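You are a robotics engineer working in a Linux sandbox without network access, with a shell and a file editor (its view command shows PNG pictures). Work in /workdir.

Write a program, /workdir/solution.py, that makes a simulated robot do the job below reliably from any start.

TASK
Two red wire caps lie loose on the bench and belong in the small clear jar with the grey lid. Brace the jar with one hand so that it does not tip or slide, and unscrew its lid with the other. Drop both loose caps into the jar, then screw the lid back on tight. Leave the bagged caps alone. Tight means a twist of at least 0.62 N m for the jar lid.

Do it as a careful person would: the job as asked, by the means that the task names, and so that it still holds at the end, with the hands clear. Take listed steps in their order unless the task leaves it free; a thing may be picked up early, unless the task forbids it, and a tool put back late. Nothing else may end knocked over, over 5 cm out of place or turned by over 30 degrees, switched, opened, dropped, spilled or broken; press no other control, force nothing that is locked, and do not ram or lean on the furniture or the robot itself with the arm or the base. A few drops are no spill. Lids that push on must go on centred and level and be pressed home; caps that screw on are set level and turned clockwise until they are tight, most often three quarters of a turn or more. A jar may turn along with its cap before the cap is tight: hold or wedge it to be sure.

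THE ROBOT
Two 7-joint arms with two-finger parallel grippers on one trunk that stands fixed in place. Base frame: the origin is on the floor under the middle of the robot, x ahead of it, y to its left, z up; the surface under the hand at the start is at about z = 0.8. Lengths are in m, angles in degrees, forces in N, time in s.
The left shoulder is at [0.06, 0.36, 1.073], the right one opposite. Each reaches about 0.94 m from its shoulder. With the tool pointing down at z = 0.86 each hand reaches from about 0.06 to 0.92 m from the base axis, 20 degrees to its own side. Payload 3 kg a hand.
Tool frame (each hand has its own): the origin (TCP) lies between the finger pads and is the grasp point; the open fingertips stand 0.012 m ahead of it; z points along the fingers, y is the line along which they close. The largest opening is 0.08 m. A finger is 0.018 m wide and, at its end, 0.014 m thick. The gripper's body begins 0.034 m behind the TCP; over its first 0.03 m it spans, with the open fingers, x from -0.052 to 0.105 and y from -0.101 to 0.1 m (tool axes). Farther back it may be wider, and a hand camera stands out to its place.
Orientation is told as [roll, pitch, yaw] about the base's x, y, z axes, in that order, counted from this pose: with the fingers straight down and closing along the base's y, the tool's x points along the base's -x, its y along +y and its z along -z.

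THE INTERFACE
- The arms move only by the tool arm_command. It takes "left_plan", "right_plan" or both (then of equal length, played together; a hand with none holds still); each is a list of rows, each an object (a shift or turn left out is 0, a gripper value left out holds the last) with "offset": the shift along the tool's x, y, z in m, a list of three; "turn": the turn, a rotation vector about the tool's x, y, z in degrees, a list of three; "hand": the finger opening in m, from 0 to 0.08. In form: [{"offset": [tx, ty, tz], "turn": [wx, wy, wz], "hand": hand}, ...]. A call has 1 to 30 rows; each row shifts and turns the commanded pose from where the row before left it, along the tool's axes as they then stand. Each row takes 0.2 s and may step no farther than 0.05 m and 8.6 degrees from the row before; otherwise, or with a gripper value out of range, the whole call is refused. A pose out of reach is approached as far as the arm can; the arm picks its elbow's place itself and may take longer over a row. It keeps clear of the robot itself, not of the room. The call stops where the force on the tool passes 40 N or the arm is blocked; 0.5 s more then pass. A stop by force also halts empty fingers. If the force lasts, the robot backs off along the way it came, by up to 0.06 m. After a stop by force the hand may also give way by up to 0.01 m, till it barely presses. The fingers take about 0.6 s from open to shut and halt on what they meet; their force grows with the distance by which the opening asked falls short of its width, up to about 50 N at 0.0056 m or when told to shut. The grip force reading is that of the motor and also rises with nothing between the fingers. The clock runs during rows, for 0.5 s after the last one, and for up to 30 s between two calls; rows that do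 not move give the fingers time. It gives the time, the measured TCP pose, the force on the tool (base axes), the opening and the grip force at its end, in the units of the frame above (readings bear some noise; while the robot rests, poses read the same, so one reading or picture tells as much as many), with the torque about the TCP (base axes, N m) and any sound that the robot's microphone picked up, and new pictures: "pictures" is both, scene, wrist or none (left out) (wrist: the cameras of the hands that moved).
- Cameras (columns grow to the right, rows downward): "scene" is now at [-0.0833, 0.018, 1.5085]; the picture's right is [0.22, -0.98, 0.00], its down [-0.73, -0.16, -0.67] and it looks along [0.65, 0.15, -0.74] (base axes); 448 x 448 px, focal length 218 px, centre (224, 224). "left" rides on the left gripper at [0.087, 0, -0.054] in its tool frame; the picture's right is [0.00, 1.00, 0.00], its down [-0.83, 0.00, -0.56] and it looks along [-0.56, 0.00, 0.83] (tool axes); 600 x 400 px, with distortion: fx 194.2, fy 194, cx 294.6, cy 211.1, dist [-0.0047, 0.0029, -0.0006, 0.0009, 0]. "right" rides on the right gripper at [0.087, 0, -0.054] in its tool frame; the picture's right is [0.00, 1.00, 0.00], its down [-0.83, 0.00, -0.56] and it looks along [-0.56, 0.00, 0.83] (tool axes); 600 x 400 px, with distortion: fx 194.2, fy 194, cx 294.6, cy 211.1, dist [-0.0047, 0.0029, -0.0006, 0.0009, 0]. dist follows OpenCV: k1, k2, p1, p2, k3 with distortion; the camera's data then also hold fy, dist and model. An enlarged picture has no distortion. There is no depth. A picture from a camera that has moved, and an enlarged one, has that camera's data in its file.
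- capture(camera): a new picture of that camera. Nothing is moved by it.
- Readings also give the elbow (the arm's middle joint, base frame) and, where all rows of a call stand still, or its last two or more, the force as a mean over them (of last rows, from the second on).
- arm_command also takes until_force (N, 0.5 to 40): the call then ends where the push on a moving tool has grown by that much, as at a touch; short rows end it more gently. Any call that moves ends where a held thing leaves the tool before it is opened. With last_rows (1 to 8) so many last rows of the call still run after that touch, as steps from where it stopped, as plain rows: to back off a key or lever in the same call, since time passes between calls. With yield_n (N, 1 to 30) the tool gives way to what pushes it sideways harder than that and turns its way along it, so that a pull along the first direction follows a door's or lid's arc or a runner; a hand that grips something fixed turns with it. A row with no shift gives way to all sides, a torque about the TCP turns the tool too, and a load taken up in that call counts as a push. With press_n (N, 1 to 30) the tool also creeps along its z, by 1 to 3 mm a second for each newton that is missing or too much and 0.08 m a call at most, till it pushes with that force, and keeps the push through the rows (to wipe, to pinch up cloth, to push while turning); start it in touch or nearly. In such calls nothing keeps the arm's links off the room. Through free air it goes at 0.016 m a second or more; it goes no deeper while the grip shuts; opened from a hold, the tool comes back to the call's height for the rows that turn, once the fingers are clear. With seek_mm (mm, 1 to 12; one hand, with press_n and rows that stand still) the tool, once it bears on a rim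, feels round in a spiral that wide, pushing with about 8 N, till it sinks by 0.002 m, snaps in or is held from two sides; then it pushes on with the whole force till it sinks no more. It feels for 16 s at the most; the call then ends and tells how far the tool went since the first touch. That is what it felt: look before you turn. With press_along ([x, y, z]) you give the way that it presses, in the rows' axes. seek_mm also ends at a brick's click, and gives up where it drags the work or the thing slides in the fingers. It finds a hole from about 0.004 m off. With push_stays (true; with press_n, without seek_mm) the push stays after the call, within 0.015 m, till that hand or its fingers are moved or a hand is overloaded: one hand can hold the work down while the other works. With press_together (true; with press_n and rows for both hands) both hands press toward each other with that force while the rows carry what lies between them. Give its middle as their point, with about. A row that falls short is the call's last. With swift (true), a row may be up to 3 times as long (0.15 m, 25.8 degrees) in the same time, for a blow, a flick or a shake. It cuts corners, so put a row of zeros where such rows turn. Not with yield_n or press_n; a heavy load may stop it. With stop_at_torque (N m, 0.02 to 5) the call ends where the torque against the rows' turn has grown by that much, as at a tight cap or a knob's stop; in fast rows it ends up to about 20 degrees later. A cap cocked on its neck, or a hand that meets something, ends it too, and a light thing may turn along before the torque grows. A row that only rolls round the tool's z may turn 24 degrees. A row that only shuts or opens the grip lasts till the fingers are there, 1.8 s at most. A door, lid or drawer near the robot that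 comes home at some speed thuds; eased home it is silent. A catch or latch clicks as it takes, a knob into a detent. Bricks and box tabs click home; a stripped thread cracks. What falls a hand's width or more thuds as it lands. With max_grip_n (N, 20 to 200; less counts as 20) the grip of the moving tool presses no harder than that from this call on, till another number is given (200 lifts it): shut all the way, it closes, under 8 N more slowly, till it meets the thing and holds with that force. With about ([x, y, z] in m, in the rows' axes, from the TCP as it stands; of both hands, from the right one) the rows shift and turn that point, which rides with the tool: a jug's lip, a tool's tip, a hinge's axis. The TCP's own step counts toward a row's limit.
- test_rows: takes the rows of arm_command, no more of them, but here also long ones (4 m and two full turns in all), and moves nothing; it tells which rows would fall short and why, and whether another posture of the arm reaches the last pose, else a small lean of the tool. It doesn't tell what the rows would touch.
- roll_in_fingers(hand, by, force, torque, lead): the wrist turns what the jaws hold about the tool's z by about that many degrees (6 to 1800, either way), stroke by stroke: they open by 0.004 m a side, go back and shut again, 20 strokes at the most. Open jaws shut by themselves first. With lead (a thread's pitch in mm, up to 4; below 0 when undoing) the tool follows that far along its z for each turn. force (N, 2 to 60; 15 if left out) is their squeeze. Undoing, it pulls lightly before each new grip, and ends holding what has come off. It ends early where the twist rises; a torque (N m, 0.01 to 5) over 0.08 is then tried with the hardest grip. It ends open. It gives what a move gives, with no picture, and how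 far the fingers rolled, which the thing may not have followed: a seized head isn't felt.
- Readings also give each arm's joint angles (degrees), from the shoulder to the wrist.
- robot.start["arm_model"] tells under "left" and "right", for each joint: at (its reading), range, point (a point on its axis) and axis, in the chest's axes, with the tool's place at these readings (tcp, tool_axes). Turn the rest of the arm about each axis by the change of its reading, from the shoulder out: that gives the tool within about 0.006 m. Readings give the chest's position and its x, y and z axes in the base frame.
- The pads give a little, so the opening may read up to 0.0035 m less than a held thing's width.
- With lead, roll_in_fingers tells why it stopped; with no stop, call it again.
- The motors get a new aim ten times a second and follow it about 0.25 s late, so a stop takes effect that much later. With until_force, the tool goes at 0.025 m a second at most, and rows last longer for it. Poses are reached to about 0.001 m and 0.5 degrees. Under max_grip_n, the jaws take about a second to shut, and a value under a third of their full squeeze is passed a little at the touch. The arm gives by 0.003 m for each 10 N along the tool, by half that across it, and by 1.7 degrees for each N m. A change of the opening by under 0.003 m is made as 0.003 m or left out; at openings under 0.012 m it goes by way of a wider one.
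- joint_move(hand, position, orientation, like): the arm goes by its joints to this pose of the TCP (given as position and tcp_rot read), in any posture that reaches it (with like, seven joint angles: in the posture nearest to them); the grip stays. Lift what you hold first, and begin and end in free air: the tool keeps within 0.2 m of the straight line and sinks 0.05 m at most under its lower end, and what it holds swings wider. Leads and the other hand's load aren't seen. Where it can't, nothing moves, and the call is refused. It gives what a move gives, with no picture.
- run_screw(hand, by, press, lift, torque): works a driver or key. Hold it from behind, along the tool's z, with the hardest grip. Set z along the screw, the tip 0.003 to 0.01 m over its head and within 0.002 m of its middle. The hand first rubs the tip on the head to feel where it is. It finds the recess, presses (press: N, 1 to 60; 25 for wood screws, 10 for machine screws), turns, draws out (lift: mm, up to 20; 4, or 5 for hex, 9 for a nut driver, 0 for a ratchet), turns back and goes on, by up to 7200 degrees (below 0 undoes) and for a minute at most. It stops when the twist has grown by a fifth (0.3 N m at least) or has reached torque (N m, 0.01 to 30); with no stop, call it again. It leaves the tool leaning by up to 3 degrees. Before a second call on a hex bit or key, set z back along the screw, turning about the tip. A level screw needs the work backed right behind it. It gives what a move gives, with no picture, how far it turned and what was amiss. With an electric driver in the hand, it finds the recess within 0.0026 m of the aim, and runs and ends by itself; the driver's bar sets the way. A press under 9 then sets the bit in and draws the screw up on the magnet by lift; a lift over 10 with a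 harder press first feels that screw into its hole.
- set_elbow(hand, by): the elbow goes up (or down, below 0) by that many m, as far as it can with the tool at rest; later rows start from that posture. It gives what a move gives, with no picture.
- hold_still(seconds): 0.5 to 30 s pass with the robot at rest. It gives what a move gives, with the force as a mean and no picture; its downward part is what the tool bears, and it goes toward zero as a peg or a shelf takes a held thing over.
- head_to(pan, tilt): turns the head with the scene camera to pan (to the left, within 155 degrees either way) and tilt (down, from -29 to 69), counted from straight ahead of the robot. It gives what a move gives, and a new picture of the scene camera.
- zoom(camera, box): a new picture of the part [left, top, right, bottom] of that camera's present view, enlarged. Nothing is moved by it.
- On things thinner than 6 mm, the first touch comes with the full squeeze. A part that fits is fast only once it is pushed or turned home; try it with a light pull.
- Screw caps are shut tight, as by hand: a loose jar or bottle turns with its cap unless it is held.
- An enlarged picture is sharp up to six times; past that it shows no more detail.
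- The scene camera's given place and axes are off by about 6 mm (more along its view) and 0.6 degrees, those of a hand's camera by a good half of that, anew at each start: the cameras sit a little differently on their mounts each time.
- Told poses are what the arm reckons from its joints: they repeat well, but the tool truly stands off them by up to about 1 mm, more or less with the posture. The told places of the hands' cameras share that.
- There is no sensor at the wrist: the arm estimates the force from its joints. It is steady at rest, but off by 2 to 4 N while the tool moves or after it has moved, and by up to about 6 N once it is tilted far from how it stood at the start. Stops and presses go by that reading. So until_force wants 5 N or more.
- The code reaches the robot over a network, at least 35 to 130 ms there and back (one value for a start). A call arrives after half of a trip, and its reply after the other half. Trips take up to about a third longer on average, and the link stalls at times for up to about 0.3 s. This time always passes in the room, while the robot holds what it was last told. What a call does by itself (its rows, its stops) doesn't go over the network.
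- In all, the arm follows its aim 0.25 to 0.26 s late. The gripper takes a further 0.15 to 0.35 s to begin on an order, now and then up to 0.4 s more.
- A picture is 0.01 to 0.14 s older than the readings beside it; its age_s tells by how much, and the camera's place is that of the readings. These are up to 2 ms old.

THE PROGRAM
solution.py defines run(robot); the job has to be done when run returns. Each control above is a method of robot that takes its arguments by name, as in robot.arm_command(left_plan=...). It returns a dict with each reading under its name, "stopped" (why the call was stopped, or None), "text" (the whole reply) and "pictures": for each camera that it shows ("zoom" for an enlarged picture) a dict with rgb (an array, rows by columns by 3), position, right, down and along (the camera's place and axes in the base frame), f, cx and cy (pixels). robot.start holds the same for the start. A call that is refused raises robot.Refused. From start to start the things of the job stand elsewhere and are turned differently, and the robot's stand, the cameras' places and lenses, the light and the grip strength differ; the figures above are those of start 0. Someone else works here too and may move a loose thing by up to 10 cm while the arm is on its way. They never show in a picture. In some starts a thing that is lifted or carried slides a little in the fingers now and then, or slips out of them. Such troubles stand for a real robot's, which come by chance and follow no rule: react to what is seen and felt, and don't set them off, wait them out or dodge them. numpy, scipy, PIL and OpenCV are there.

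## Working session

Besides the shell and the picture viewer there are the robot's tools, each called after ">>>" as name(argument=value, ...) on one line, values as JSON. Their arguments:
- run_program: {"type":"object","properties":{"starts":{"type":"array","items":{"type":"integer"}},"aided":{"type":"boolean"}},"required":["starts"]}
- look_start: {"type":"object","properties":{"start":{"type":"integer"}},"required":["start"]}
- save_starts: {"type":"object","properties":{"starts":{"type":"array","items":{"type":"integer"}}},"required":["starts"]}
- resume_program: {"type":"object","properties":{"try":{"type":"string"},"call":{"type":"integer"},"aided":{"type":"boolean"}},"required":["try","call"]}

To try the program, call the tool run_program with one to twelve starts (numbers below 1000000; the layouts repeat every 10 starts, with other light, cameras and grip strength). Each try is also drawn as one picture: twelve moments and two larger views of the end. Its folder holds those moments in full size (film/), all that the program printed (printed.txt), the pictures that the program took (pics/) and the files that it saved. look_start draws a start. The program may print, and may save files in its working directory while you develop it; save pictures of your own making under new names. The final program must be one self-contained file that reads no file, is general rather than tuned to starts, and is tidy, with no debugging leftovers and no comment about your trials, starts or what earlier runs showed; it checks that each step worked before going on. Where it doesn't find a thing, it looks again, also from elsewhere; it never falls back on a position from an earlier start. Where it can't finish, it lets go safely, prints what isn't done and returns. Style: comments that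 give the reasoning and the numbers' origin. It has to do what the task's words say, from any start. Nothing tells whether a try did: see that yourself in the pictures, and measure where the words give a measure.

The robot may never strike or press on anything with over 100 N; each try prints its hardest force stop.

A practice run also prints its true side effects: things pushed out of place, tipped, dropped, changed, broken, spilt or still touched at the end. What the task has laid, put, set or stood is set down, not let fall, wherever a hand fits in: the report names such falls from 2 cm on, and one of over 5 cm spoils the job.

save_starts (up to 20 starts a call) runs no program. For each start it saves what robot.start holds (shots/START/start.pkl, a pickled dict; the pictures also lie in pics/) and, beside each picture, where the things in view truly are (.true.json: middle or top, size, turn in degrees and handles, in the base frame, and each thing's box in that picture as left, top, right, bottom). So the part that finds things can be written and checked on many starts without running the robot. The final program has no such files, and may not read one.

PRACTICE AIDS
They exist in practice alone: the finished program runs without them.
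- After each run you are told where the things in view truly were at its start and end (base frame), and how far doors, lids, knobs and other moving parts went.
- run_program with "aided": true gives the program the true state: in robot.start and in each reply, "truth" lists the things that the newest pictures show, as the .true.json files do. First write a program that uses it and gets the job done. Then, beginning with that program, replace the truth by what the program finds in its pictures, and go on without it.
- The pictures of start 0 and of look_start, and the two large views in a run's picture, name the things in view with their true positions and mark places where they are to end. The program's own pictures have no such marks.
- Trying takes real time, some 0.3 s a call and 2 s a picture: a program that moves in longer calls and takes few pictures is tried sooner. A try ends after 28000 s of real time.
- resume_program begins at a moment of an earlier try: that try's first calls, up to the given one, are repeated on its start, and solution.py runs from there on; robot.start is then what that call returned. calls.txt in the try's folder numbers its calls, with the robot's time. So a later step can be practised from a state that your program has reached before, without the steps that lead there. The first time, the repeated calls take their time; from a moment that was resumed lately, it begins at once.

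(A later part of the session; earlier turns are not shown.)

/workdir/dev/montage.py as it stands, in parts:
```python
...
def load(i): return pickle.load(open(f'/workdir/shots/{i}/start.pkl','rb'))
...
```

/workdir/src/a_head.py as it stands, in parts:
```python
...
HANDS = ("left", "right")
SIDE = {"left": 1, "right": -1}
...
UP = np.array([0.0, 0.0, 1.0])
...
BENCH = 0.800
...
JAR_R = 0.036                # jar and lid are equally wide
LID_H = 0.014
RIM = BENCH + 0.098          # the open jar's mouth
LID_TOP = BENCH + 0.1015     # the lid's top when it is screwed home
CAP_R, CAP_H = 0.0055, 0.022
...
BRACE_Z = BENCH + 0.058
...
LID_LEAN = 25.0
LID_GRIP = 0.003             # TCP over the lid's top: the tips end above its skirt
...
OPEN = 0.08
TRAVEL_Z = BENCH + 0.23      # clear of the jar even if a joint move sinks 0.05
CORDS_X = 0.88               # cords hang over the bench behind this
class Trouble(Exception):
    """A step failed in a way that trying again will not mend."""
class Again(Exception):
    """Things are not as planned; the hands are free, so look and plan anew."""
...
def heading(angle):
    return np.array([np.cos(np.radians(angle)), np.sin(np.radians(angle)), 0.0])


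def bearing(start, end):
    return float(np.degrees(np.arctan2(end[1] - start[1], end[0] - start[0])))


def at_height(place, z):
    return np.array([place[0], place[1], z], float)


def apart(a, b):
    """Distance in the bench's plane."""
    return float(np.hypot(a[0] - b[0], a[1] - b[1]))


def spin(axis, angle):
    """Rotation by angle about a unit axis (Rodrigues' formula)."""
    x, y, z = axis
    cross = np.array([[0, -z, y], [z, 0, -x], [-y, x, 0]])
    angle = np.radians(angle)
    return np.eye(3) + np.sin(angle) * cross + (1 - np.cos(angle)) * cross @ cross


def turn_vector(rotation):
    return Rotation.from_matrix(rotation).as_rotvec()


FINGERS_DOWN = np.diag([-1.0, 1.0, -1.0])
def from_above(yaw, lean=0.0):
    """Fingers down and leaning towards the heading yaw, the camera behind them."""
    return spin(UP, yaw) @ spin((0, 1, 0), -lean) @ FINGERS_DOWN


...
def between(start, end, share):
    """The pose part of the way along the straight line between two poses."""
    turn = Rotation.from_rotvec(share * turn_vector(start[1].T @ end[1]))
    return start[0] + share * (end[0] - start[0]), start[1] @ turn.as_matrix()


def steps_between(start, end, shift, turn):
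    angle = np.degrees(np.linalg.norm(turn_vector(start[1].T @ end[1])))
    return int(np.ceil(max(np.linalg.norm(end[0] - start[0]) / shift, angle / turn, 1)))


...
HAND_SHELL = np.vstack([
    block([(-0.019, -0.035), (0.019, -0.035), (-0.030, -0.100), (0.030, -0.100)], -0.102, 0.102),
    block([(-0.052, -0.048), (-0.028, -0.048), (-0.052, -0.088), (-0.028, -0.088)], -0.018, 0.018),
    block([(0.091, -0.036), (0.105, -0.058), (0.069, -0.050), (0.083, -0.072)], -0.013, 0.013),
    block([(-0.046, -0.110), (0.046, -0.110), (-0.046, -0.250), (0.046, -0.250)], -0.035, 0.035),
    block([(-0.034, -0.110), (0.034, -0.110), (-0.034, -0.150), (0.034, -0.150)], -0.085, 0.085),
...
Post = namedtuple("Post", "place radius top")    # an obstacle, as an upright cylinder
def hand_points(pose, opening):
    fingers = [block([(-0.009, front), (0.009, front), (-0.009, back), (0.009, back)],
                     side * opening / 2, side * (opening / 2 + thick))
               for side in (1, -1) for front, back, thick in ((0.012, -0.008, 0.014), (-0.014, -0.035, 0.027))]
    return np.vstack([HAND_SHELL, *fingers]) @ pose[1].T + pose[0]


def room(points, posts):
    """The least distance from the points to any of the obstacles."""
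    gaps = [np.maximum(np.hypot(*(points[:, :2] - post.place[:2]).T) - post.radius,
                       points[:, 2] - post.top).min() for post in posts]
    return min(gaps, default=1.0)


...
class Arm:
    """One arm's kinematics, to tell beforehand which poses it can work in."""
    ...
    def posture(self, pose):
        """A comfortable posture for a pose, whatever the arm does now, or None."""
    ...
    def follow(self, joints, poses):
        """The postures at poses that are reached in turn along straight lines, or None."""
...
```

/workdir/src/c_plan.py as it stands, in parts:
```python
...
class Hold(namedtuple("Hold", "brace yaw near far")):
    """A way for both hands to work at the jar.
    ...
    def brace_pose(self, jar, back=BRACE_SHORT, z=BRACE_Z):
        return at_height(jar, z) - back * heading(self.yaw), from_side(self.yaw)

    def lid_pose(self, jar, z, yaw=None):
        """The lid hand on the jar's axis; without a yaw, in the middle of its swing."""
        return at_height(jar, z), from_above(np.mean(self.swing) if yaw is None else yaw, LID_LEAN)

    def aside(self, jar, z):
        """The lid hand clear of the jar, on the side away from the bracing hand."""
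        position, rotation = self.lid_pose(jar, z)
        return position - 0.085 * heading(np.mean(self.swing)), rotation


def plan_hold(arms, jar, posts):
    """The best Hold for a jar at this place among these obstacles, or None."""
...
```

```bash
cd /workdir/src; cat > b_view.py <<'E'


# ------------------------------------------------------------------ seeing

class View:
    """A picture with its camera's place, corrected by the error of its mount.

    That error is a shift and a rotation vector, both in the camera's axes.
    """

    def __init__(self, picture, mount=np.zeros(6)):
        self.rgb = np.asarray(picture["rgb"], np.float32)
        self.told = (np.array(picture["position"], float), Rotation.from_matrix(
            np.column_stack([picture["right"], picture["down"], picture["along"]])).as_matrix())
        self.lens = np.array([[picture["f"], 0, picture["cx"]],
                              [0, picture.get("fy", picture["f"]), picture["cy"]], [0, 0, 1]], float)
        self.dist = np.array(picture.get("dist", np.zeros(5)), float)
        self.mount(mount)

    def mount(self, error):
        self.position = self.told[0] + self.told[1] @ error[:3]
        self.axes = self.told[1] @ Rotation.from_rotvec(error[3:]).as_matrix()

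    def pixels(self, points):
        """Where points appear; those behind the camera fall far outside."""
        local = (np.asarray(points) - self.position) @ self.axes
        x, y = (np.clip(local[..., k] / np.maximum(local[..., 2], 1e-6), -2.5, 2.5) for k in (0, 1))
        k1, k2, p1, p2, k3 = self.dist
        rr = x * x + y * y
        scale = 1 + rr * (k1 + rr * (k2 + rr * k3))
        u = x * scale + 2 * p1 * x * y + p2 * (rr + 2 * x * x)
        v = y * scale + 2 * p2 * x * y + p1 * (rr + 2 * y * y)
        return np.stack([u * self.lens[0, 0] + self.lens[0, 2], v * self.lens[1, 1] + self.lens[1, 2]], -1)

    def points(self, pixels, z):
        """The points at height z that appear at these pixels."""
        flat = cv2.undistortPoints(np.array(pixels, float).reshape(-1, 1, 2), self.lens, self.dist)[:, 0]
        rays = np.column_stack([flat, np.ones(len(flat))]) @ self.axes.T
        return self.position + rays * ((z - self.position[2]) / np.minimum(rays[:, 2], -1e-3))[:, None]

    def sample(self, image, points):
        """An image of this view, read at a two-dimensional array of points."""
        return cv2.remap(image, self.pixels(points).astype(np.float32), None, cv2.INTER_LINEAR,
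                         borderMode=cv2.BORDER_CONSTANT)


def grid(centre, z, reach, cell):
    """Level points round a centre; rows run along x and columns along y."""
    span = np.arange(-round(reach / cell), round(reach / cell) + 1) * cell
    x, y = np.meshgrid(centre[0] + span, centre[1] + span, indexing="ij")
    return np.stack([x, y, np.full_like(x, z)], -1)
E
cat >> c_plan.py <<'E'


def plan_reach(arm, position, rotations, opening, posts, onward=lambda pose: []):
    """The first of the rotations in which a hand can come straight down on a position.

    It must clear the bench and the obstacles, and be able to go on through the
    poses onward(pose). Returns the rotation and the posture to start from,
    at travelling height, or None.
    """
    for rotation in rotations:
        pose = position, rotation
        points = hand_points(pose, opening)
        high = points[points[:, 2] > BENCH + 0.08]
        if (room(points, posts) < 0.006 or points[:len(HAND_SHELL), 2].min() < BENCH + 0.008
                or high[:, 0].max() > max(CORDS_X + 0.02, position[0] + 0.04)):
            continue
        joints = arm.posture((at_height(position, TRAVEL_Z), rotation))
        if arm.follow(joints, [pose, *onward(pose)]) is not None:
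            return rotation, joints
    return None


def leaning(outward, leans, across=None):
    """Rotations from above, the upright ones that face outward from the shoulder first.

    With `across`, only those that close within 20 degrees of square to that heading.
    """
    yaws = outward + np.arange(-180, 180, 20) if across is None else \
        across + np.array([0, 180, -20, 20, 160, 200])
    options = [(abs(lean) * 5 + abs((yaw - outward + 180) % 360 - 180), yaw, lean) for lean in leans for yaw in yaws]
    return [from_above(yaw, lean) for _, yaw, lean in sorted(options)]
E
cat > d_job.py <<'E'


# ------------------------------------------------------------------ moving

Cap = namedtuple("Cap", "place axis")    # axis: a lying cap's heading; None if it stands


class Body:
    """The robot's controls, in terms of poses."""

    def __init__(self, robot):
        self.robot = robot
        self.now = robot.start
        self.arms = {hand: Arm(robot.start, hand) for hand in HANDS}
        self.mounts = {hand: np.zeros(6) for hand in HANDS}

    def pose(self, hand):
        turn = Rotation.from_euler("xyz", self.now[hand + "_tcp_rot"], degrees=True)
        return np.array(self.now[hand + "_position"]), turn.as_matrix() @ FINGERS_DOWN

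    def joints(self, hand):
        return np.array(self.now[hand + "_joint angles"])

    def opening(self, hand):
        return self.now[hand + "_opening"]

    def play(self, hand, rows, **options):
        """Run rows, 30 to a call; returns why they were stopped, if they were."""
        for first in range(0, len(rows), 30):
            self.now = self.robot.arm_command(**{hand + "_plan": rows[first:first + 30]}, **options)
            if self.now["stopped"]:
                return self.now["stopped"]
        return None

    def glide(self, hand, *poses, pace=0.04, turn=8.0, opening=None, **options):
        """Go through poses along straight lines, by `pace` and `turn` a row at most."""
        rows, last = [], self.pose(hand)
        for pose in poses:
            start, count = last, steps_between(last, pose, pace, turn)
            for index in range(count):
                ahead = between(start, pose, (index + 1) / count)
                rows.append({"offset": (last[1].T @ (ahead[0] - last[0])).tolist(),
                             "turn": np.degrees(turn_vector(last[1].T @ ahead[1])).tolist()})
                last = ahead
        if opening is not None:
            rows[0]["hand"] = opening
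        return self.play(hand, rows, **options)

    def miss(self, hand, pose):
        """How far a hand is off a pose; a degree counts as 1.7 mm, as at the body's ends."""
        position, rotation = self.pose(hand)
        return max(np.linalg.norm(position - pose[0]), 0.1 * np.linalg.norm(turn_vector(rotation.T @ pose[1])))

    def move(self, hand, *poses, within=0.004, **options):
        """Glide through free air, and make sure of getting there."""
        stopped = self.glide(hand, *poses, **options)
        for _ in range(2):
            if not stopped and within < self.miss(hand, poses[-1]) < 0.02:
                stopped = self.glide(hand, poses[-1])
        if stopped or self.miss(hand, poses[-1]) > max(within, 0.004):
            raise Again(f"the {hand} hand did not get where it should: {stopped or 'out of reach'}")

    def shifted(self, hand, shift):
        position, rotation = self.pose(hand)
        return position + shift, rotation

    def travel(self, hand, pose, joints=None):
        """Go by the joints from one pose at travelling height to another."""
        joints = self.arms[hand].posture(pose) if joints is None else joints
        if joints is None:
            raise Again(f"the {hand} arm has no posture for {pose[0].round(2)}")
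        if self.miss(hand, pose) < 0.004:
            return
        with warnings.catch_warnings():
            warnings.simplefilter("ignore")     # any split of roll and yaw will do at gimbal lock
            angles = Rotation.from_matrix(pose[1] @ FINGERS_DOWN).as_euler("xyz", degrees=True)
        self.now = self.robot.joint_move(hand=hand, position=pose[0].tolist(), orientation=angles.tolist(),
                                         like=joints.tolist())
        if self.now["stopped"] or self.miss(hand, pose) > 0.01:
            raise Again(f"the {hand} arm did not get where it should: {self.now['stopped']}")

    def grip(self, hand, force=200):
        """Shut the fingers; returns the width of what they hold."""
        self.play(hand, [{"hand": 0.0}], max_grip_n=force)
        return self.opening(hand)

    def release(self, hand, opening=OPEN):
        self.play(hand, [{"hand": opening}])

    def rise(self, hand):
        position, rotation = self.pose(hand)
        if position[2] < TRAVEL_Z - 0.01:
            self.glide(hand, (at_height(position, TRAVEL_Z), rotation))

    def rest(self, hand):
        """Up and to its own side, from where its camera overlooks the bench."""
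        self.rise(hand)
        self.travel(hand, (np.array([0.48, SIDE[hand] * 0.33, BENCH + 0.30]), from_above(-SIDE[hand] * 15)))

    def look(self, hand):
        return View(self.robot.capture(camera=hand)["pictures"][hand], self.mounts[hand])


# ----------------------------------------------------------------- the job

PITCH = 0.0033 / 360        # the lid's rise for each degree
THREAD = 270                # degrees from tight to free


class Job(Body):
    def __init__(self, robot):
        super().__init__(robot)
        self.jar = None             # where the jar stands
        self.jar_open = False
        self.home = None            # where it stood, if it had to be fetched
        self.lid = None             # where the lid lies while it is off
        self.caps = []              # the loose caps
        self.dropped = 0            # caps put into the jar

    def posts(self, but=None):
        """What stands on the bench, but for the thing at the given place."""
        posts = [Post(cap.place, CAP_H / 2, BENCH + CAP_H) for cap in self.caps]
        posts.append(Post(self.jar, JAR_R, LID_TOP + 0.003))
        if self.lid is not None:
            posts.append(Post(self.lid, JAR_R, BENCH + LID_H))
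        return [post for post in posts if but is None or apart(post.place, but) > 1e-6]

    def calibrate(self, hand):
        centre = np.array([0.58, SIDE[hand] * 0.25, TRAVEL_Z])
        self.travel(hand, (centre, from_above(0)))
        views = [self.look(hand)]
        for shift, yaw, lean in (((0, 0, 0), -80, 0), ((0, 0, 0), 80, 0), ((0.08, 0, -0.04), 0, -25)):
            self.move(hand, (centre + shift, from_above(yaw, lean)), turn=8.5)
            views.append(self.look(hand))
        self.rest(hand)

    def brace(self):
        """Grip the jar from the side; returns the Hold."""
        hold = plan_hold(self.arms, self.jar, self.posts(but=self.jar))
        print(hold)
        if hold is None:
            raise Trouble("the jar is out of reach")
        hand, planned = hold.brace, self.jar
        self.travel(hand, hold.brace_pose(self.jar, 0.13, TRAVEL_Z))
        for back, z in ((0.13, TRAVEL_Z), (0.09, BRACE_Z + 0.05), (0.065, BRACE_Z)):
            self.move(hand, hold.brace_pose(self.jar, back, z), opening=OPEN, pace=0.025)
            self.jar = self.see_jar(hand, "brace")
            if apart(self.jar, planned) > 0.015:
                raise Again("the jar is not where it was")
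        self.move(hand, hold.brace_pose(self.jar, 0.055), within=0.001)
        self.move(hand, hold.brace_pose(self.jar), pace=0.008, within=0.0015)
        if abs(self.grip(hand) - 2 * JAR_R) > 0.005:
            raise Again("the jar is not in the grip")
        self.jar = self.see_jar(hand, "braced")
        return hold

    def unbrace(self, hand):
        self.release(hand)
        self.glide(hand, self.shifted(hand, -0.075 * at_height(self.pose(hand)[1][:, 2], 0)), pace=0.015)
        self.rest(hand)

    def unscrew(self, hold):
        hand, (first, last) = hold.turner, hold.swing
        z = LID_TOP + LID_GRIP
        self.travel(hand, hold.aside(self.jar, TRAVEL_Z))
        self.move(hand, hold.aside(self.jar, z + 0.04))
        self.move(hand, hold.lid_pose(self.jar, z + 0.025), pace=0.02, within=0.001)
        self.move(hand, hold.lid_pose(self.jar, z), pace=0.006)
        turned = 0
        while turned < 3 * THREAD:
            self.move(hand, hold.lid_pose(self.jar, z + PITCH * min(turned, THREAD), first), within=0.0012)
            if abs(self.grip(hand) - 2 * JAR_R) > 0.005:
                raise Again("the lid is not in the grip")
            turned += last - first
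            stopped = self.glide(hand, hold.lid_pose(self.jar, z + PITCH * min(turned, THREAD), last), turn=7)
            if stopped:
                raise Again(f"the lid hand was stopped: {stopped}")
            if turned > THREAD + 35:
                seat = self.pose(hand)
                if not self.glide(hand, self.shifted(hand, 0.018 * UP), pace=0.003, until_force=7):
                    return
                self.glide(hand, seat, pace=0.003)
            self.release(hand)
        raise Trouble("the lid does not come off")

    def lid_spot(self, hold):
        arm = self.arms[hold.turner]
        posts = self.posts() + [Post(self.jar, 0.075, BENCH + 0.16)]
        leave = hold.aside(self.jar, LID_TOP + LID_GRIP + 0.02)
        joints = arm.posture(hold.aside(self.jar, TRAVEL_Z))
        for off in (0, 25, -25, 50, -50, 75, -75, 100, -100):
            for distance in (0.16, 0.20):
                spot = at_height(self.jar + distance * heading(hold.yaw + off), BENCH + LID_H + LID_GRIP)
                if not 0.50 < spot[0] < 0.80 or room(spot[None], self.posts()) < 0.11 or not self.bare(spot):
                    continue
                for swing in (0, 30, 60):
                    pose = spot, from_above(np.mean(hold.swing) + SIDE[hold.turner] * swing, LID_LEAN)
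                    if room(hand_points(pose, OPEN), posts) > 0.01 and arm.follow(joints, [leave, pose]):
                        return pose
        raise Trouble("there is no room for the lid")

    def lay_lid(self, hold, pose):
        hand = hold.turner
        z = self.pose(hand)[0][2]
        self.move(hand, hold.aside(self.jar, z), (at_height(pose[0], z - 0.03), pose[1]),
                  (pose[0] + 0.012 * UP, pose[1]), pace=0.02)
        self.look(hand)
        self.glide(hand, (pose[0] - 0.003 * UP, pose[1]), pace=0.002, until_force=6)
        print("laid", self.now["stopped"], self.pose(hand)[0], self.opening(hand))
        self.release(hand)
        self.lid = at_height(pose[0], 0)

    def open_jar(self):
        hold = self.brace()
        pose = self.lid_spot(hold)
        self.unscrew(hold)
        self.jar_open = True
        self.lay_lid(hold, pose)
        self.rest(hold.turner)
        self.see_jar(hold.brace, "braced")
        self.unbrace(hold.brace)

    def over_mouth(self, hand, rotation):
        return at_height(self.jar, RIM + 0.07), rotation

    def plan_cap(self, cap):
        """Which hand takes a cap, in which rotation, and in which it lets go over the jar."""
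        position = at_height(cap.place, BENCH + (0.0155 if cap.axis is None else 0.0135))
        for hand in sorted(HANDS, key=lambda hand: apart(self.arms[hand].shoulder, position)):
            arm = self.arms[hand]
            for drop in leaning(bearing(arm.shoulder, self.jar), (0, 15, 30))[:30]:
                mouth = [(at_height(self.jar, z), drop) for z in (RIM + 0.07, RIM)]
                if arm.follow(arm.posture(mouth[0]), mouth) is not None:
                    break
            else:
                continue
            plan = plan_reach(arm, position, leaning(bearing(arm.shoulder, position), (0, 15, -30, -45), cap.axis),
                              0.04, self.posts(but=cap.place),
                              lambda pose: [(at_height(position, RIM + 0.04), pose[1]), *mouth])
            if plan is not None:
                return hand, position[2], *plan, drop
        raise Trouble("a cap is out of reach")

    def fetch_cap(self, cap):
        hand, z, rotation, joints, drop = self.plan_cap(cap)
        self.travel(hand, (at_height(cap.place, TRAVEL_Z), rotation), joints)
        for height in (0.11, 0.05):
            self.move(hand, (at_height(cap.place, z + height), rotation), opening=0.04)
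            seen = self.see_cap(hand, cap)
            if apart(seen.place, cap.place) > 0.02:
                raise Again("the cap is not where it was")
            cap = seen
        self.move(hand, (at_height(cap.place, z), rotation), pace=0.008)
        width = self.grip(hand, 20)
        print("cap", width, self.now[hand + "_grasp_force"])
        start = at_height(cap.place, z + 0.035), rotation
        end = at_height(self.jar, z + 0.035), drop
        position, rotation = between(start, end, max(0.0, 1 - 0.25 / apart(cap.place, self.jar)))
        self.move(hand, start, (position, rotation), (at_height(position, RIM + 0.04), rotation),
                  (at_height(self.jar, RIM + 0.07), drop), pace=0.025)
        self.jar = self.see_jar(hand, "mouth")
        self.move(hand, (at_height(self.jar, RIM + 0.02), drop), within=0.0015, pace=0.02)
        self.glide(hand, (at_height(self.jar, RIM - 0.002), drop), pace=0.004, until_force=6)
        self.look(hand)
        self.release(hand, 0.018)
        print("released", self.opening(hand))
        self.dropped += 1
        self.move(hand, (at_height(self.jar, RIM + 0.07), drop), pace=0.02)
        self.see_jar(hand, "filled")
        self.release(hand)
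        self.rest(hand)

    def fill_jar(self):
        for _ in range(6):
            self.survey()
            if not self.caps:
                return
            try:
                self.fetch_cap(min(self.caps, key=lambda cap: apart(cap.place, self.jar)))
            except Again as why:
                print("again:", why)
                for hand in HANDS:
                    self.rise(hand)
                    self.release(hand)
                    self.rest(hand)

    def close_jar(self):
        hold = self.brace()
        hand, (first, last) = hold.turner, hold.swing
        position = at_height(self.lid, BENCH + LID_H + LID_GRIP)
        z = LID_TOP + LID_GRIP + PITCH * THREAD
        posts = self.posts(but=self.lid) + [Post(self.jar, 0.075, BENCH + 0.16)]
        rotation, joints = plan_reach(self.arms[hand], position, leaning(np.mean(hold.swing), (LID_LEAN,)), OPEN, posts,
                                      lambda pose: [hold.aside(self.jar, z + 0.02), hold.lid_pose(self.jar, z)])
        self.travel(hand, (at_height(position, TRAVEL_Z), rotation), joints)
        for height in (0.12, 0.06):
            self.move(hand, (position + height * UP, rotation))
            position = at_height(self.see_lid(hand), position[2])
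        self.move(hand, (position + 0.025 * UP, rotation), within=0.001)
        self.move(hand, (position, rotation), pace=0.006)
        print("lid", self.grip(hand))
        self.look(hand)
        self.move(hand, (at_height(position, z + 0.02), rotation), hold.aside(self.jar, z + 0.02),
                  hold.lid_pose(self.jar, z + 0.016), hold.lid_pose(self.jar, z + 0.014, last), pace=0.02, within=0.001)
        self.lid = None
        self.look(hand)
        self.see_held_lid(hold.brace, "hover")
        self.glide(hand, hold.lid_pose(self.jar, z - 0.004, last), pace=0.002, until_force=6)
        print("seated", self.now["stopped"], self.pose(hand)[0] - at_height(self.jar, z))
        self.see_held_lid(hold.brace, "seated")
        turned = 0
        while turned < 2 * THREAD:
            position = self.pose(hand)[0]
            base = self.twist(hold)
            stopped = self.glide(hand, (position - 0.0015 * UP, from_above(first, LID_LEAN)), turn=6, stop_at_torque=0.5)
            yaw = bearing((0, 0), -self.pose(hand)[1][:, 0])
            turned += (last - yaw + 20) % 360 - 20
            print("stroke", round(turned), self.twist(hold) - base, stopped)
            while 0.3 < np.mean(self.twist(hold) - base) < 1.0 and (yaw - first + 20) % 360 > 20:
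                yaw -= 3
                turned += 3
                self.play(hand, [{"turn": (-3 * self.pose(hand)[1].T @ UP).tolist()}])
                print("  ", round(turned), self.twist(hold) - base)
            tight = np.mean(self.twist(hold) - base) >= 1.0
            self.release(hand)
            if tight:
                break
            self.move(hand, hold.lid_pose(self.jar, z - PITCH * min(turned, THREAD), last), within=0.0012)
            self.grip(hand)
        self.jar_open = False
        z = self.pose(hand)[0][2]
        self.move(hand, self.shifted(hand, 0.025 * UP), hold.lid_pose(self.jar, z + 0.03), hold.aside(self.jar, z + 0.04),
                  pace=0.015)
        self.rest(hand)
        self.see_jar(hold.brace, "closed")
        self.unbrace(hold.brace)

    def twist(self, hold):
        """The clockwise twist on the lid as each of the two arms feels it."""
        return np.array([self.now[hold.turner + "_wrist_torque"][2], -self.now[hold.brace + "_wrist_torque"][2]])


def run(robot):
    job = Job(robot)
    for hand in HANDS:
        job.rest(hand)
    for hand in HANDS:
        job.calibrate(hand)
    job.survey()
    job.open_jar()
    job.fill_jar()
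    job.close_jar()
    job.survey()
E
cat > ../dev/truth_hooks.py <<'E'

import pickle
np.set_printoptions(precision=4,suppress=True,linewidth=200)
REC=[]; LAST={}
def _look(self,hand,tag=''):
    r=self.robot.capture(camera=hand)
    T=[t for t in r['truth'] if t['name'] in('plastic jar','jar lid','wire cap')]
    REC.append(dict(tag=tag,hand=hand,pic=r['pictures'][hand],truth=T,time=r['time_s'],open=self.jar_open,read={k:v for k,v in r.items() if k.startswith(('left_','right_'))}))
    self.T=T
    for t in T:
        if t['name']!='wire cap': LAST[t['name']]=t
    return None
Job.look=_look
def _see_jar(self,hand,tag):
    self.look(hand,tag); return at_height(LAST['plastic jar']['centre'],0)
def _see_lid(self,hand):
    self.look(hand,'lid'); return at_height(LAST['jar lid']['centre'],0)
def _caps(self):
    j=LAST['plastic jar']['centre']
    return [Cap(at_height(t['centre'],0),None if t['tilt']<45 else t['yaw']) for t in self.T if t['name']=='wire cap' and apart(t['centre'],j)>0.035]
def _see_cap(self,hand,cap):
    self.look(hand,'cap'); return min(_caps(self),key=lambda c:apart(c.place,cap.place))
def _survey(self):
    caps=[]
    for h in HANDS:
        self.look(h,'survey'); caps+=[c for c in _caps(self) if all(apart(c.place,o.place)>0.003 for o in caps)]
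    self.caps=caps; self.jar=at_height(LAST['plastic jar']['centre'],0)
    if self.jar_open: self.lid=at_height(LAST['jar lid']['centre'],0)
    print('survey',self.now['time_s'],[(t['name'][-3:],t['centre'],t['yaw'],t['tilt']) for t in self.T])
def _held(self,hand,tag):
    self.look(hand,tag); print(tag,LAST['jar lid']['centre'],LAST['jar lid']['tilt'],LAST['plastic jar']['centre'])
Job.see_jar=_see_jar; Job.see_lid=_see_lid; Job.see_cap=_see_cap; Job.survey=_survey; Job.see_held_lid=_held; Job.bare=lambda s,p:True
_run=run
def run(robot):
    import io,contextlib,traceback
    buf=io.StringIO()
    with contextlib.redirect_stdout(buf):
        try: _run(robot); end='END OK'
        except Exception as e: traceback.print_exc(file=buf); end='EXC '+repr(e)[:300]
    open('log.txt','w').write(buf.getvalue()); print(end)
    pickle.dump(REC,open('rec.pkl','wb'))
E
cd ..; cat src/a_head.py src/b_view.py src/c_plan.py src/d_job.py dev/truth_hooks.py > solution.py; python3 -c "import solution"
```

```text
(no output)
```

>>> run_program(starts=[0], aided=true)

```text
start 0: the program ran to its end; ended at 5 s after 4 calls; force stops 0; side effects: none; picture: runs/007_start0/film.png
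truly, at the start (base frame, m): plastic jar middle [0.663, -0.162, 0.849], turned 78.0 degrees; wire cap middle [0.544, 0.478, 0.811], turned -49.0 degrees; wire cap middle [0.747, 0.234, 0.811], turned 141.0 degrees; jar lid middle [0.663, -0.162, 0.894], turned 78.0 degrees
truly, at the end (base frame, m): plastic jar middle [0.663, -0.162, 0.849], turned 78.0 degrees; wire cap middle [0.544, 0.478, 0.811], turned -49.0 degrees; wire cap middle [0.747, 0.234, 0.811], turned 141.0 degrees; jar lid middle [0.663, -0.162, 0.894], turned 78.0 degrees
EXC KeyError('time_s')
```

```bash
cd /workdir; sed -i "s/time=r\['time_s'\]/time=self.now['time_s']/; s/for k,v in r.items() if k.startswith/for k,v in self.now.items() if k.startswith/" dev/truth_hooks.py; cat src/a_head.py src/b_view.py src/c_plan.py src/d_job.py dev/truth_hooks.py > solution.py
```

```text
(no output)
```

>>> run_program(starts=[0], aided=true)

```text
start 0: the program ran to its end; ended at 454 s after 322 calls; force stops 2, the hardest at 47 N; side effects: none; picture: runs/008_start0/film.png
truly, at the start (base frame, m): plastic jar middle [0.663, -0.162, 0.849], turned 78.0 degrees; wire cap middle [0.544, 0.478, 0.811], turned -49.0 degrees; wire cap middle [0.747, 0.234, 0.811], turned 141.0 degrees; jar lid middle [0.663, -0.162, 0.894], turned 78.0 degrees
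truly, at the end (base frame, m): plastic jar middle [0.637, -0.133, 0.849], turned 67.0 degrees; wire cap middle [0.633, -0.115, 0.83], turned -130.0 degrees; wire cap middle [0.618, -0.124, 0.832], turned 49.0 degrees; jar lid middle [0.637, -0.133, 0.894], turned 135.0 degrees
END OK
```

```bash
cd /workdir; cut -c1-260 runs/008_start0/log.txt
```

```text
survey 36.5 [('jar', [0.663, -0.162, 0.849], 78.0, 0), ('cap', [0.544, 0.478, 0.811], -49.0, 0), ('cap', [0.747, 0.234, 0.811], 141.0, 0), ('lid', [0.663, -0.162, 0.894], 78.0, 0)]
Hold(brace='left', yaw=-75.87164379351515, near=38.0, far=30.0)
laid stopped in row 8 (right hand): the force on the tool changed by as much as was asked; the commanded pose now lies on the row's line, as far along as the tool got [ 0.7027 -0.3178  0.8163] 0.07
survey 118.8 [('jar', [0.663, -0.162, 0.849], 79.0, 0), ('cap', [0.544, 0.478, 0.811], -49.0, 0), ('cap', [0.747, 0.234, 0.811], 141.0, 0), ('lid', [0.703, -0.318, 0.807], 23.0, 0)]
cap 0.0085 29.9
released 0.0175
survey 145.8 [('jar', [0.663, -0.162, 0.849], 79.0, 0), ('cap', [0.544, 0.478, 0.811], -49.0, 0), ('cap', [0.643, -0.158, 0.836], 65.0, 97), ('lid', [0.703, -0.318, 0.807], 23.0, 0)]
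cap 0.0085 28.9
released 0.0185
survey 174.5 [('jar', [0.663, -0.162, 0.849], 79.0, 0), ('cap', [0.658, -0.144, 0.834], -147.0, 88), ('cap', [0.643, -0.158, 0.835], 67.0, 99), ('lid', [0.703, -0.318, 0.807], 23.0, 0)]
Hold(brace='left', yaw=-75.87164379351515, near=38.0, far=30.0)
lid 0.07
hover [0.662, -0.162, 0.911] 0 [0.663, -0.162, 0.849]
seated stopped in row 9 (right hand): the force on the tool changed by as much as was asked; the commanded pose now lies on the row's line, as far along as the tool got [ 0.0006 -0.0002  0.0002]
seated [0.663, -0.161, 0.898] 0 [0.663, -0.161, 0.849]
stroke 68 [-0.25 -0.14] None
stroke 136 [-0.1  -0.02] None
stroke 205 [-0.01  0.08] None
stroke 259 [-0.71 -0.69] stopped in row 11 (right hand): the torque grew by the amount asked; the commanded pose is now the measured one
stroke 261 [-0.69 -0.46] stopped in row 2 (right hand): the torque grew by the amount asked; the commanded pose is now the measured one
stroke 264 [-0.2  -0.52] stopped in row 2 (right hand): the torque grew by the amount asked; the commanded pose is now the measured one
stroke 266 [-0.26 -0.27] stopped in row 2 (right hand): the torque grew by the amount asked; the commanded pose is now the measured one
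stroke 268 [-0.37 -0.41] stopped in row 2 (right hand): the torque grew by the amount asked; the commanded pose is now the measured one
stroke 271 [-0.52 -0.57] stopped in row 2 (right hand): the torque grew by the amount asked; the commanded pose is now the measured one
stroke 272 [-0.4  -0.31] stopped in row 2 (right hand): the torque grew by the amount asked; the commanded pose is now the measured one
stroke 273 [ 0.05 -0.06] stopped in row 2 (right hand): the torque grew by the amount asked; the commanded pose is now the measured one
stroke 275 [0.07 0.32] stopped in row 2 (right hand): the torque grew by the amount asked; the commanded pose is now the measured one
stroke 276 [-0.04 -0.12] stopped in row 2 (right hand): the torque grew by the amount asked; the commanded pose is now the measured one
stroke 277 [0.15 0.17] stopped in row 2 (right hand): the torque grew by the amount asked; the commanded pose is now the measured one
stroke 279 [0.07 0.1 ] stopped in row 2 (right hand): the torque grew by the amount asked; the commanded pose is now the measured one
stroke 280 [-0.03  0.07] stopped in row 2 (right hand): the torque grew by the amount asked; the commanded pose is now the measured one
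stroke 282 [-0.12  0.09] stopped in row 2 (right hand): the torque grew by the amount asked; the commanded pose is now the measured one
stroke 283 [ 0.16 -0.17] stopped in row 2 (right hand): the torque grew by the amount asked; the commanded pose is now the measured one
stroke 285 [0.05 0.19] stopped in row 2 (right hand): the torque grew by the amount asked; the commanded pose is now the measured one
stroke 286 [-0.19  0.11] stopped in row 2 (right hand): the torque grew by the amount asked; the commanded pose is now the measured one
stroke 287 [ 0.04 -0.05] stopped in row 2 (right hand): the torque grew by the amount asked; the commanded pose is now the measured one
stroke 288 [0.   0.18] stopped in row 2 (right hand): the torque grew by the amount asked; the commanded pose is now the measured one
stroke 289 [ 0.12 -0.13] stopped in row 2 (right hand): the torque grew by the amount asked; the commanded pose is now the measured one
stroke 292 [-0.18 -0.32] stopped in row 2 (right hand): the torque grew by the amount asked; the commanded pose is now the measured one
stroke 293 [-0.3  -0.34] stopped in row 2 (right hand): the torque grew by the amount asked; the commanded pose is now the measured one
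stroke 296 [-0.48 -0.55] stopped in row 2 (right hand): the torque grew by the amount asked; the commanded pose is now the measured one
stroke 297 [-0.27 -0.24] stopped in row 2 (right hand): the torque grew by the amount asked; the commanded pose is now the measured one
stroke 299 [-0.68 -0.87] stopped in row 2 (right hand): the torque grew by the amount asked; the commanded pose is now the measured one
stroke 301 [-0.22 -0.57] stopped in row 2 (right hand): the torque grew by the amount asked; the commanded pose is now the measured one
stroke 303 [-0.44 -0.36] stopped in row 2 (right hand): the torque grew by the amount asked; the commanded pose is now the measured one
stroke 306 [-0.44 -0.69] stopped in row 2 (right hand): the torque grew by the amount asked; the commanded pose is now the measured one
stroke 308 [-0.65 -0.48] stopped in row 2 (right hand): the torque grew by the amount asked; the commanded pose is now the measured one
stroke 310 [-0.18  0.23] stopped in row 2 (right hand): the torque grew by the amount asked; the commanded pose is now the measured one
stroke 312 [-0.58 -0.75] stopped in row 2 (right hand): the torque grew by the amount asked; the commanded pose is now the measured one
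stroke 314 [-0.57 -0.44] stopped in row 2 (right hand): the torque grew by the amount asked; the commanded pose is now the measured one
stroke 318 [-0.18 -0.01] stopped in row 3 (right hand): the torque grew by the amount asked; the commanded pose is now the measured one
stroke 328 [-0.2   0.06] stopped in row 3 (right hand): the torque grew by the amount asked; the commanded pose is now the measured one
stroke 356 [-0.08 -0.06] stopped in row 5 (right hand): the held thing left the tool; the commanded pose is now the measured one
stroke 423 [ 0.25 -0.37] None
stroke 491 [-0.17  0.03] None
stroke 560 [-0.3  -0.02] None
survey 453.6 [('jar', [0.637, -0.133, 0.849], 67.0, 0), ('cap', [0.633, -0.115, 0.83], -130.0, 84), ('cap', [0.618, -0.124, 0.832], 49.0, 100), ('lid', [0.637, -0.133, 0.894], 135.0, 0)]
```

```bash
cd /workdir; cat > dev/showrec.py <<'E'
import sys,pickle,numpy as np,cv2
R=pickle.load(open(sys.argv[1]+'/rec.pkl','rb')); nc=int(sys.argv[2]); sc=float(sys.argv[3])
if len(sys.argv)==4: print([(i,r['tag'],r['hand'][0]) for i,r in enumerate(R)]); sys.exit()
ims=[]
for i in map(int,sys.argv[4:]):
    im=cv2.resize(R[i]['pic']['rgb'][...,::-1],None,fx=sc,fy=sc,interpolation=cv2.INTER_AREA if sc<1 else cv2.INTER_CUBIC); cv2.putText(im,f"{i} {R[i]['tag']} {R[i]['hand']}",(4,16),0,0.5,(0,255,255),1); ims.append(im)
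while len(ims)%nc: ims.append(ims[0]*0)
cv2.imwrite('/workdir/dev/o.png',np.vstack([np.hstack(ims[k:k+nc]) for k in range(0,len(ims),nc)]))
E
python3 dev/showrec.py runs/008_start0 1 1; python3 dev/showrec.py runs/008_start0 3 1 10 12 15 18 19 20 22 31 33 36 38 39
```

```text
[(0, '', 'l'), (1, '', 'l'), (2, '', 'l'), (3, '', 'l'), (4, '', 'r'), (5, '', 'r'), (6, '', 'r'), (7, '', 'r'), (8, 'survey', 'l'), (9, 'survey', 'r'), (10, 'brace', 'l'), (11, 'brace', 'l'), (12, 'brace', 'l'), (13, 'braced', 'l'), (14, '', 'r'), (15, 'braced', 'l'), (16, 'survey', 'l'), (17, 'survey', 'r'), (18, 'cap', 'l'), (19, 'cap', 'l'), (20, 'mouth', 'l'), (21, '', 'l'), (22, 'filled', 'l'), (23, 'survey', 'l'), (24, 'survey', 'r'), (25, 'cap', 'l'), (26, 'cap', 'l'), (27, 'mouth', 'l'), (28, '', 'l'), (29, 'filled', 'l'), (30, 'survey', 'l'), (31, 'survey', 'r'), (32, 'brace', 'l'), (33, 'brace', 'l'), (34, 'brace', 'l'), (35, 'braced', 'l'), (36, 'lid', 'r'), (37, 'lid', 'r'), (38, '', 'r'), (39, '', 'r'), (40, 'hover', 'l'), (41, 'seated', 'l'), (42, 'closed', 'l'), (43, 'survey', 'l'), (44, 'survey', 'r')]
```

View /workdir/dev/o.png

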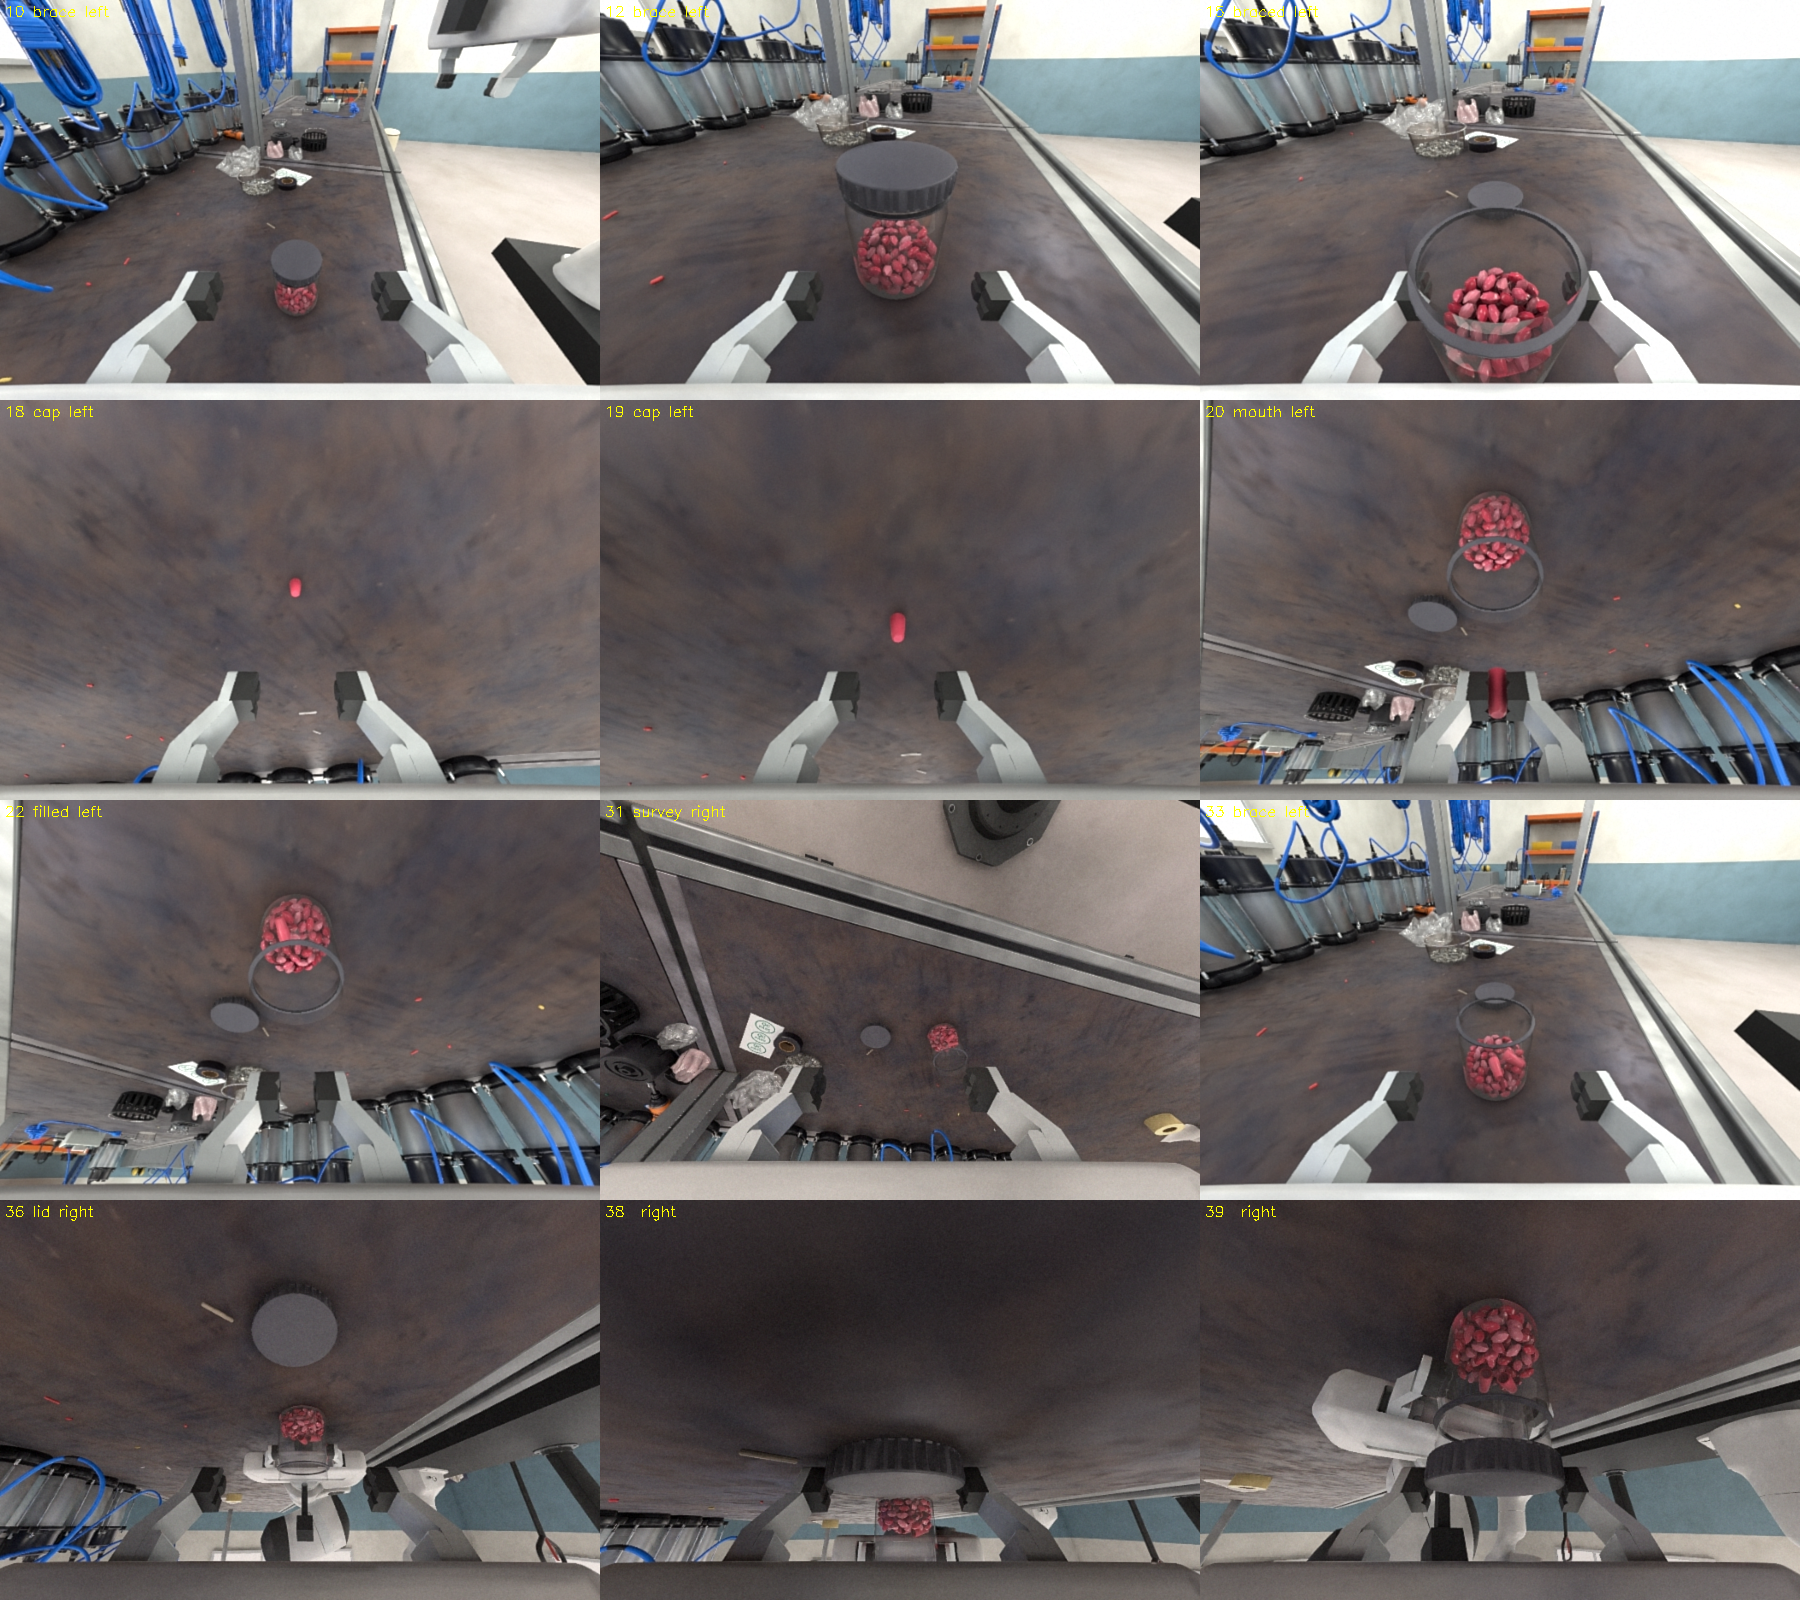

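```bash
cd /workdir; python3 - <<'E'
s=open('src/d_job.py').read()
a=s.index("        turned = 0\n        while turned < 2 * THREAD:"); b=s.index("        self.jar_open = False\n        z = self.pose(hand)")
s=s[:a]+'''        turned, tight = 0, False
        while turned < 1.6 * THREAD:
            yaw = last
            position, rotation = self.pose(hand)
            quick = min(last - first, THREAD - 50 - turned)
            if quick > 5:
                stopped = self.glide(hand, (position - (0.001 + PITCH * quick) * UP, spin(UP, -quick) @ rotation), turn=7,
                           stop_at_torque=0.8)
                yaw, turned = yaw - quick, turned + quick
                print("stroke", round(turned), self.twist(hold) - base, stopped, self.pose(hand)[0] - at_height(self.jar, z))
            while yaw > first + 2 and not tight:
                step = min(yaw - first, 3 if np.mean(self.twist(hold) - base) > 0.4 else 6)
                axis = self.pose(hand)[1].T @ UP
                self.play(hand, [{"turn": (-step * axis).tolist(), "offset": (-PITCH * step * axis).tolist()}])
                yaw, turned = yaw - step, turned + step
                print("  ", round(turned), self.twist(hold) - base, self.opening(hold.brace))
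                tight = np.mean(self.twist(hold) - base) >= 1.0
            self.release(hand)
            if tight:
                break
            self.move(hand, hold.lid_pose(self.jar, z - PITCH * min(turned, THREAD), last), within=0.0012)
            base = self.twist(hold)
            self.grip(hand)
'''+s[b:]
s=s.replace('''        self.see_held_lid(hold.brace, "hover")
''','''        self.see_held_lid(hold.brace, "hover")
        base = self.twist(hold)
''')
s=s.replace('''    job.survey()
    job.open_jar()
    job.fill_jar()
    job.close_jar()
''','''    for step in (job.open_jar, job.fill_jar, job.close_jar):
        for _ in range(2):
            try:
                job.survey()
                step()
                break
            except Again as why:
                print("again:", step.__name__, job.now["time_s"], why, {h: (job.pose(h)[0], job.opening(h)) for h in HANDS})
                for hand in HANDS:
                    job.look(hand)
                if step == job.open_jar and job.jar_open or "is not where" not in str(why):
                    job.robot.hold_still(seconds=2)
                    job.survey()
                    return
                for hand in HANDS:
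                    job.rest(hand)
''')
s=s.replace('''        for _ in range(6):
            self.survey()
            if not self.caps:
                return
''','''        for count in range(6):
            if count:
                self.survey()
            if not self.caps:
                return
''').replace('print("again:", why)','print("again:", why, self.now["time_s"], {h: (self.pose(h)[0], self.opening(h)) for h in HANDS})')
open('src/d_job.py','w').write(s)
E
cat src/a_head.py src/b_view.py src/c_plan.py src/d_job.py dev/truth_hooks.py > solution.py; python3 -c "import solution"
```

```text
(no output)
```

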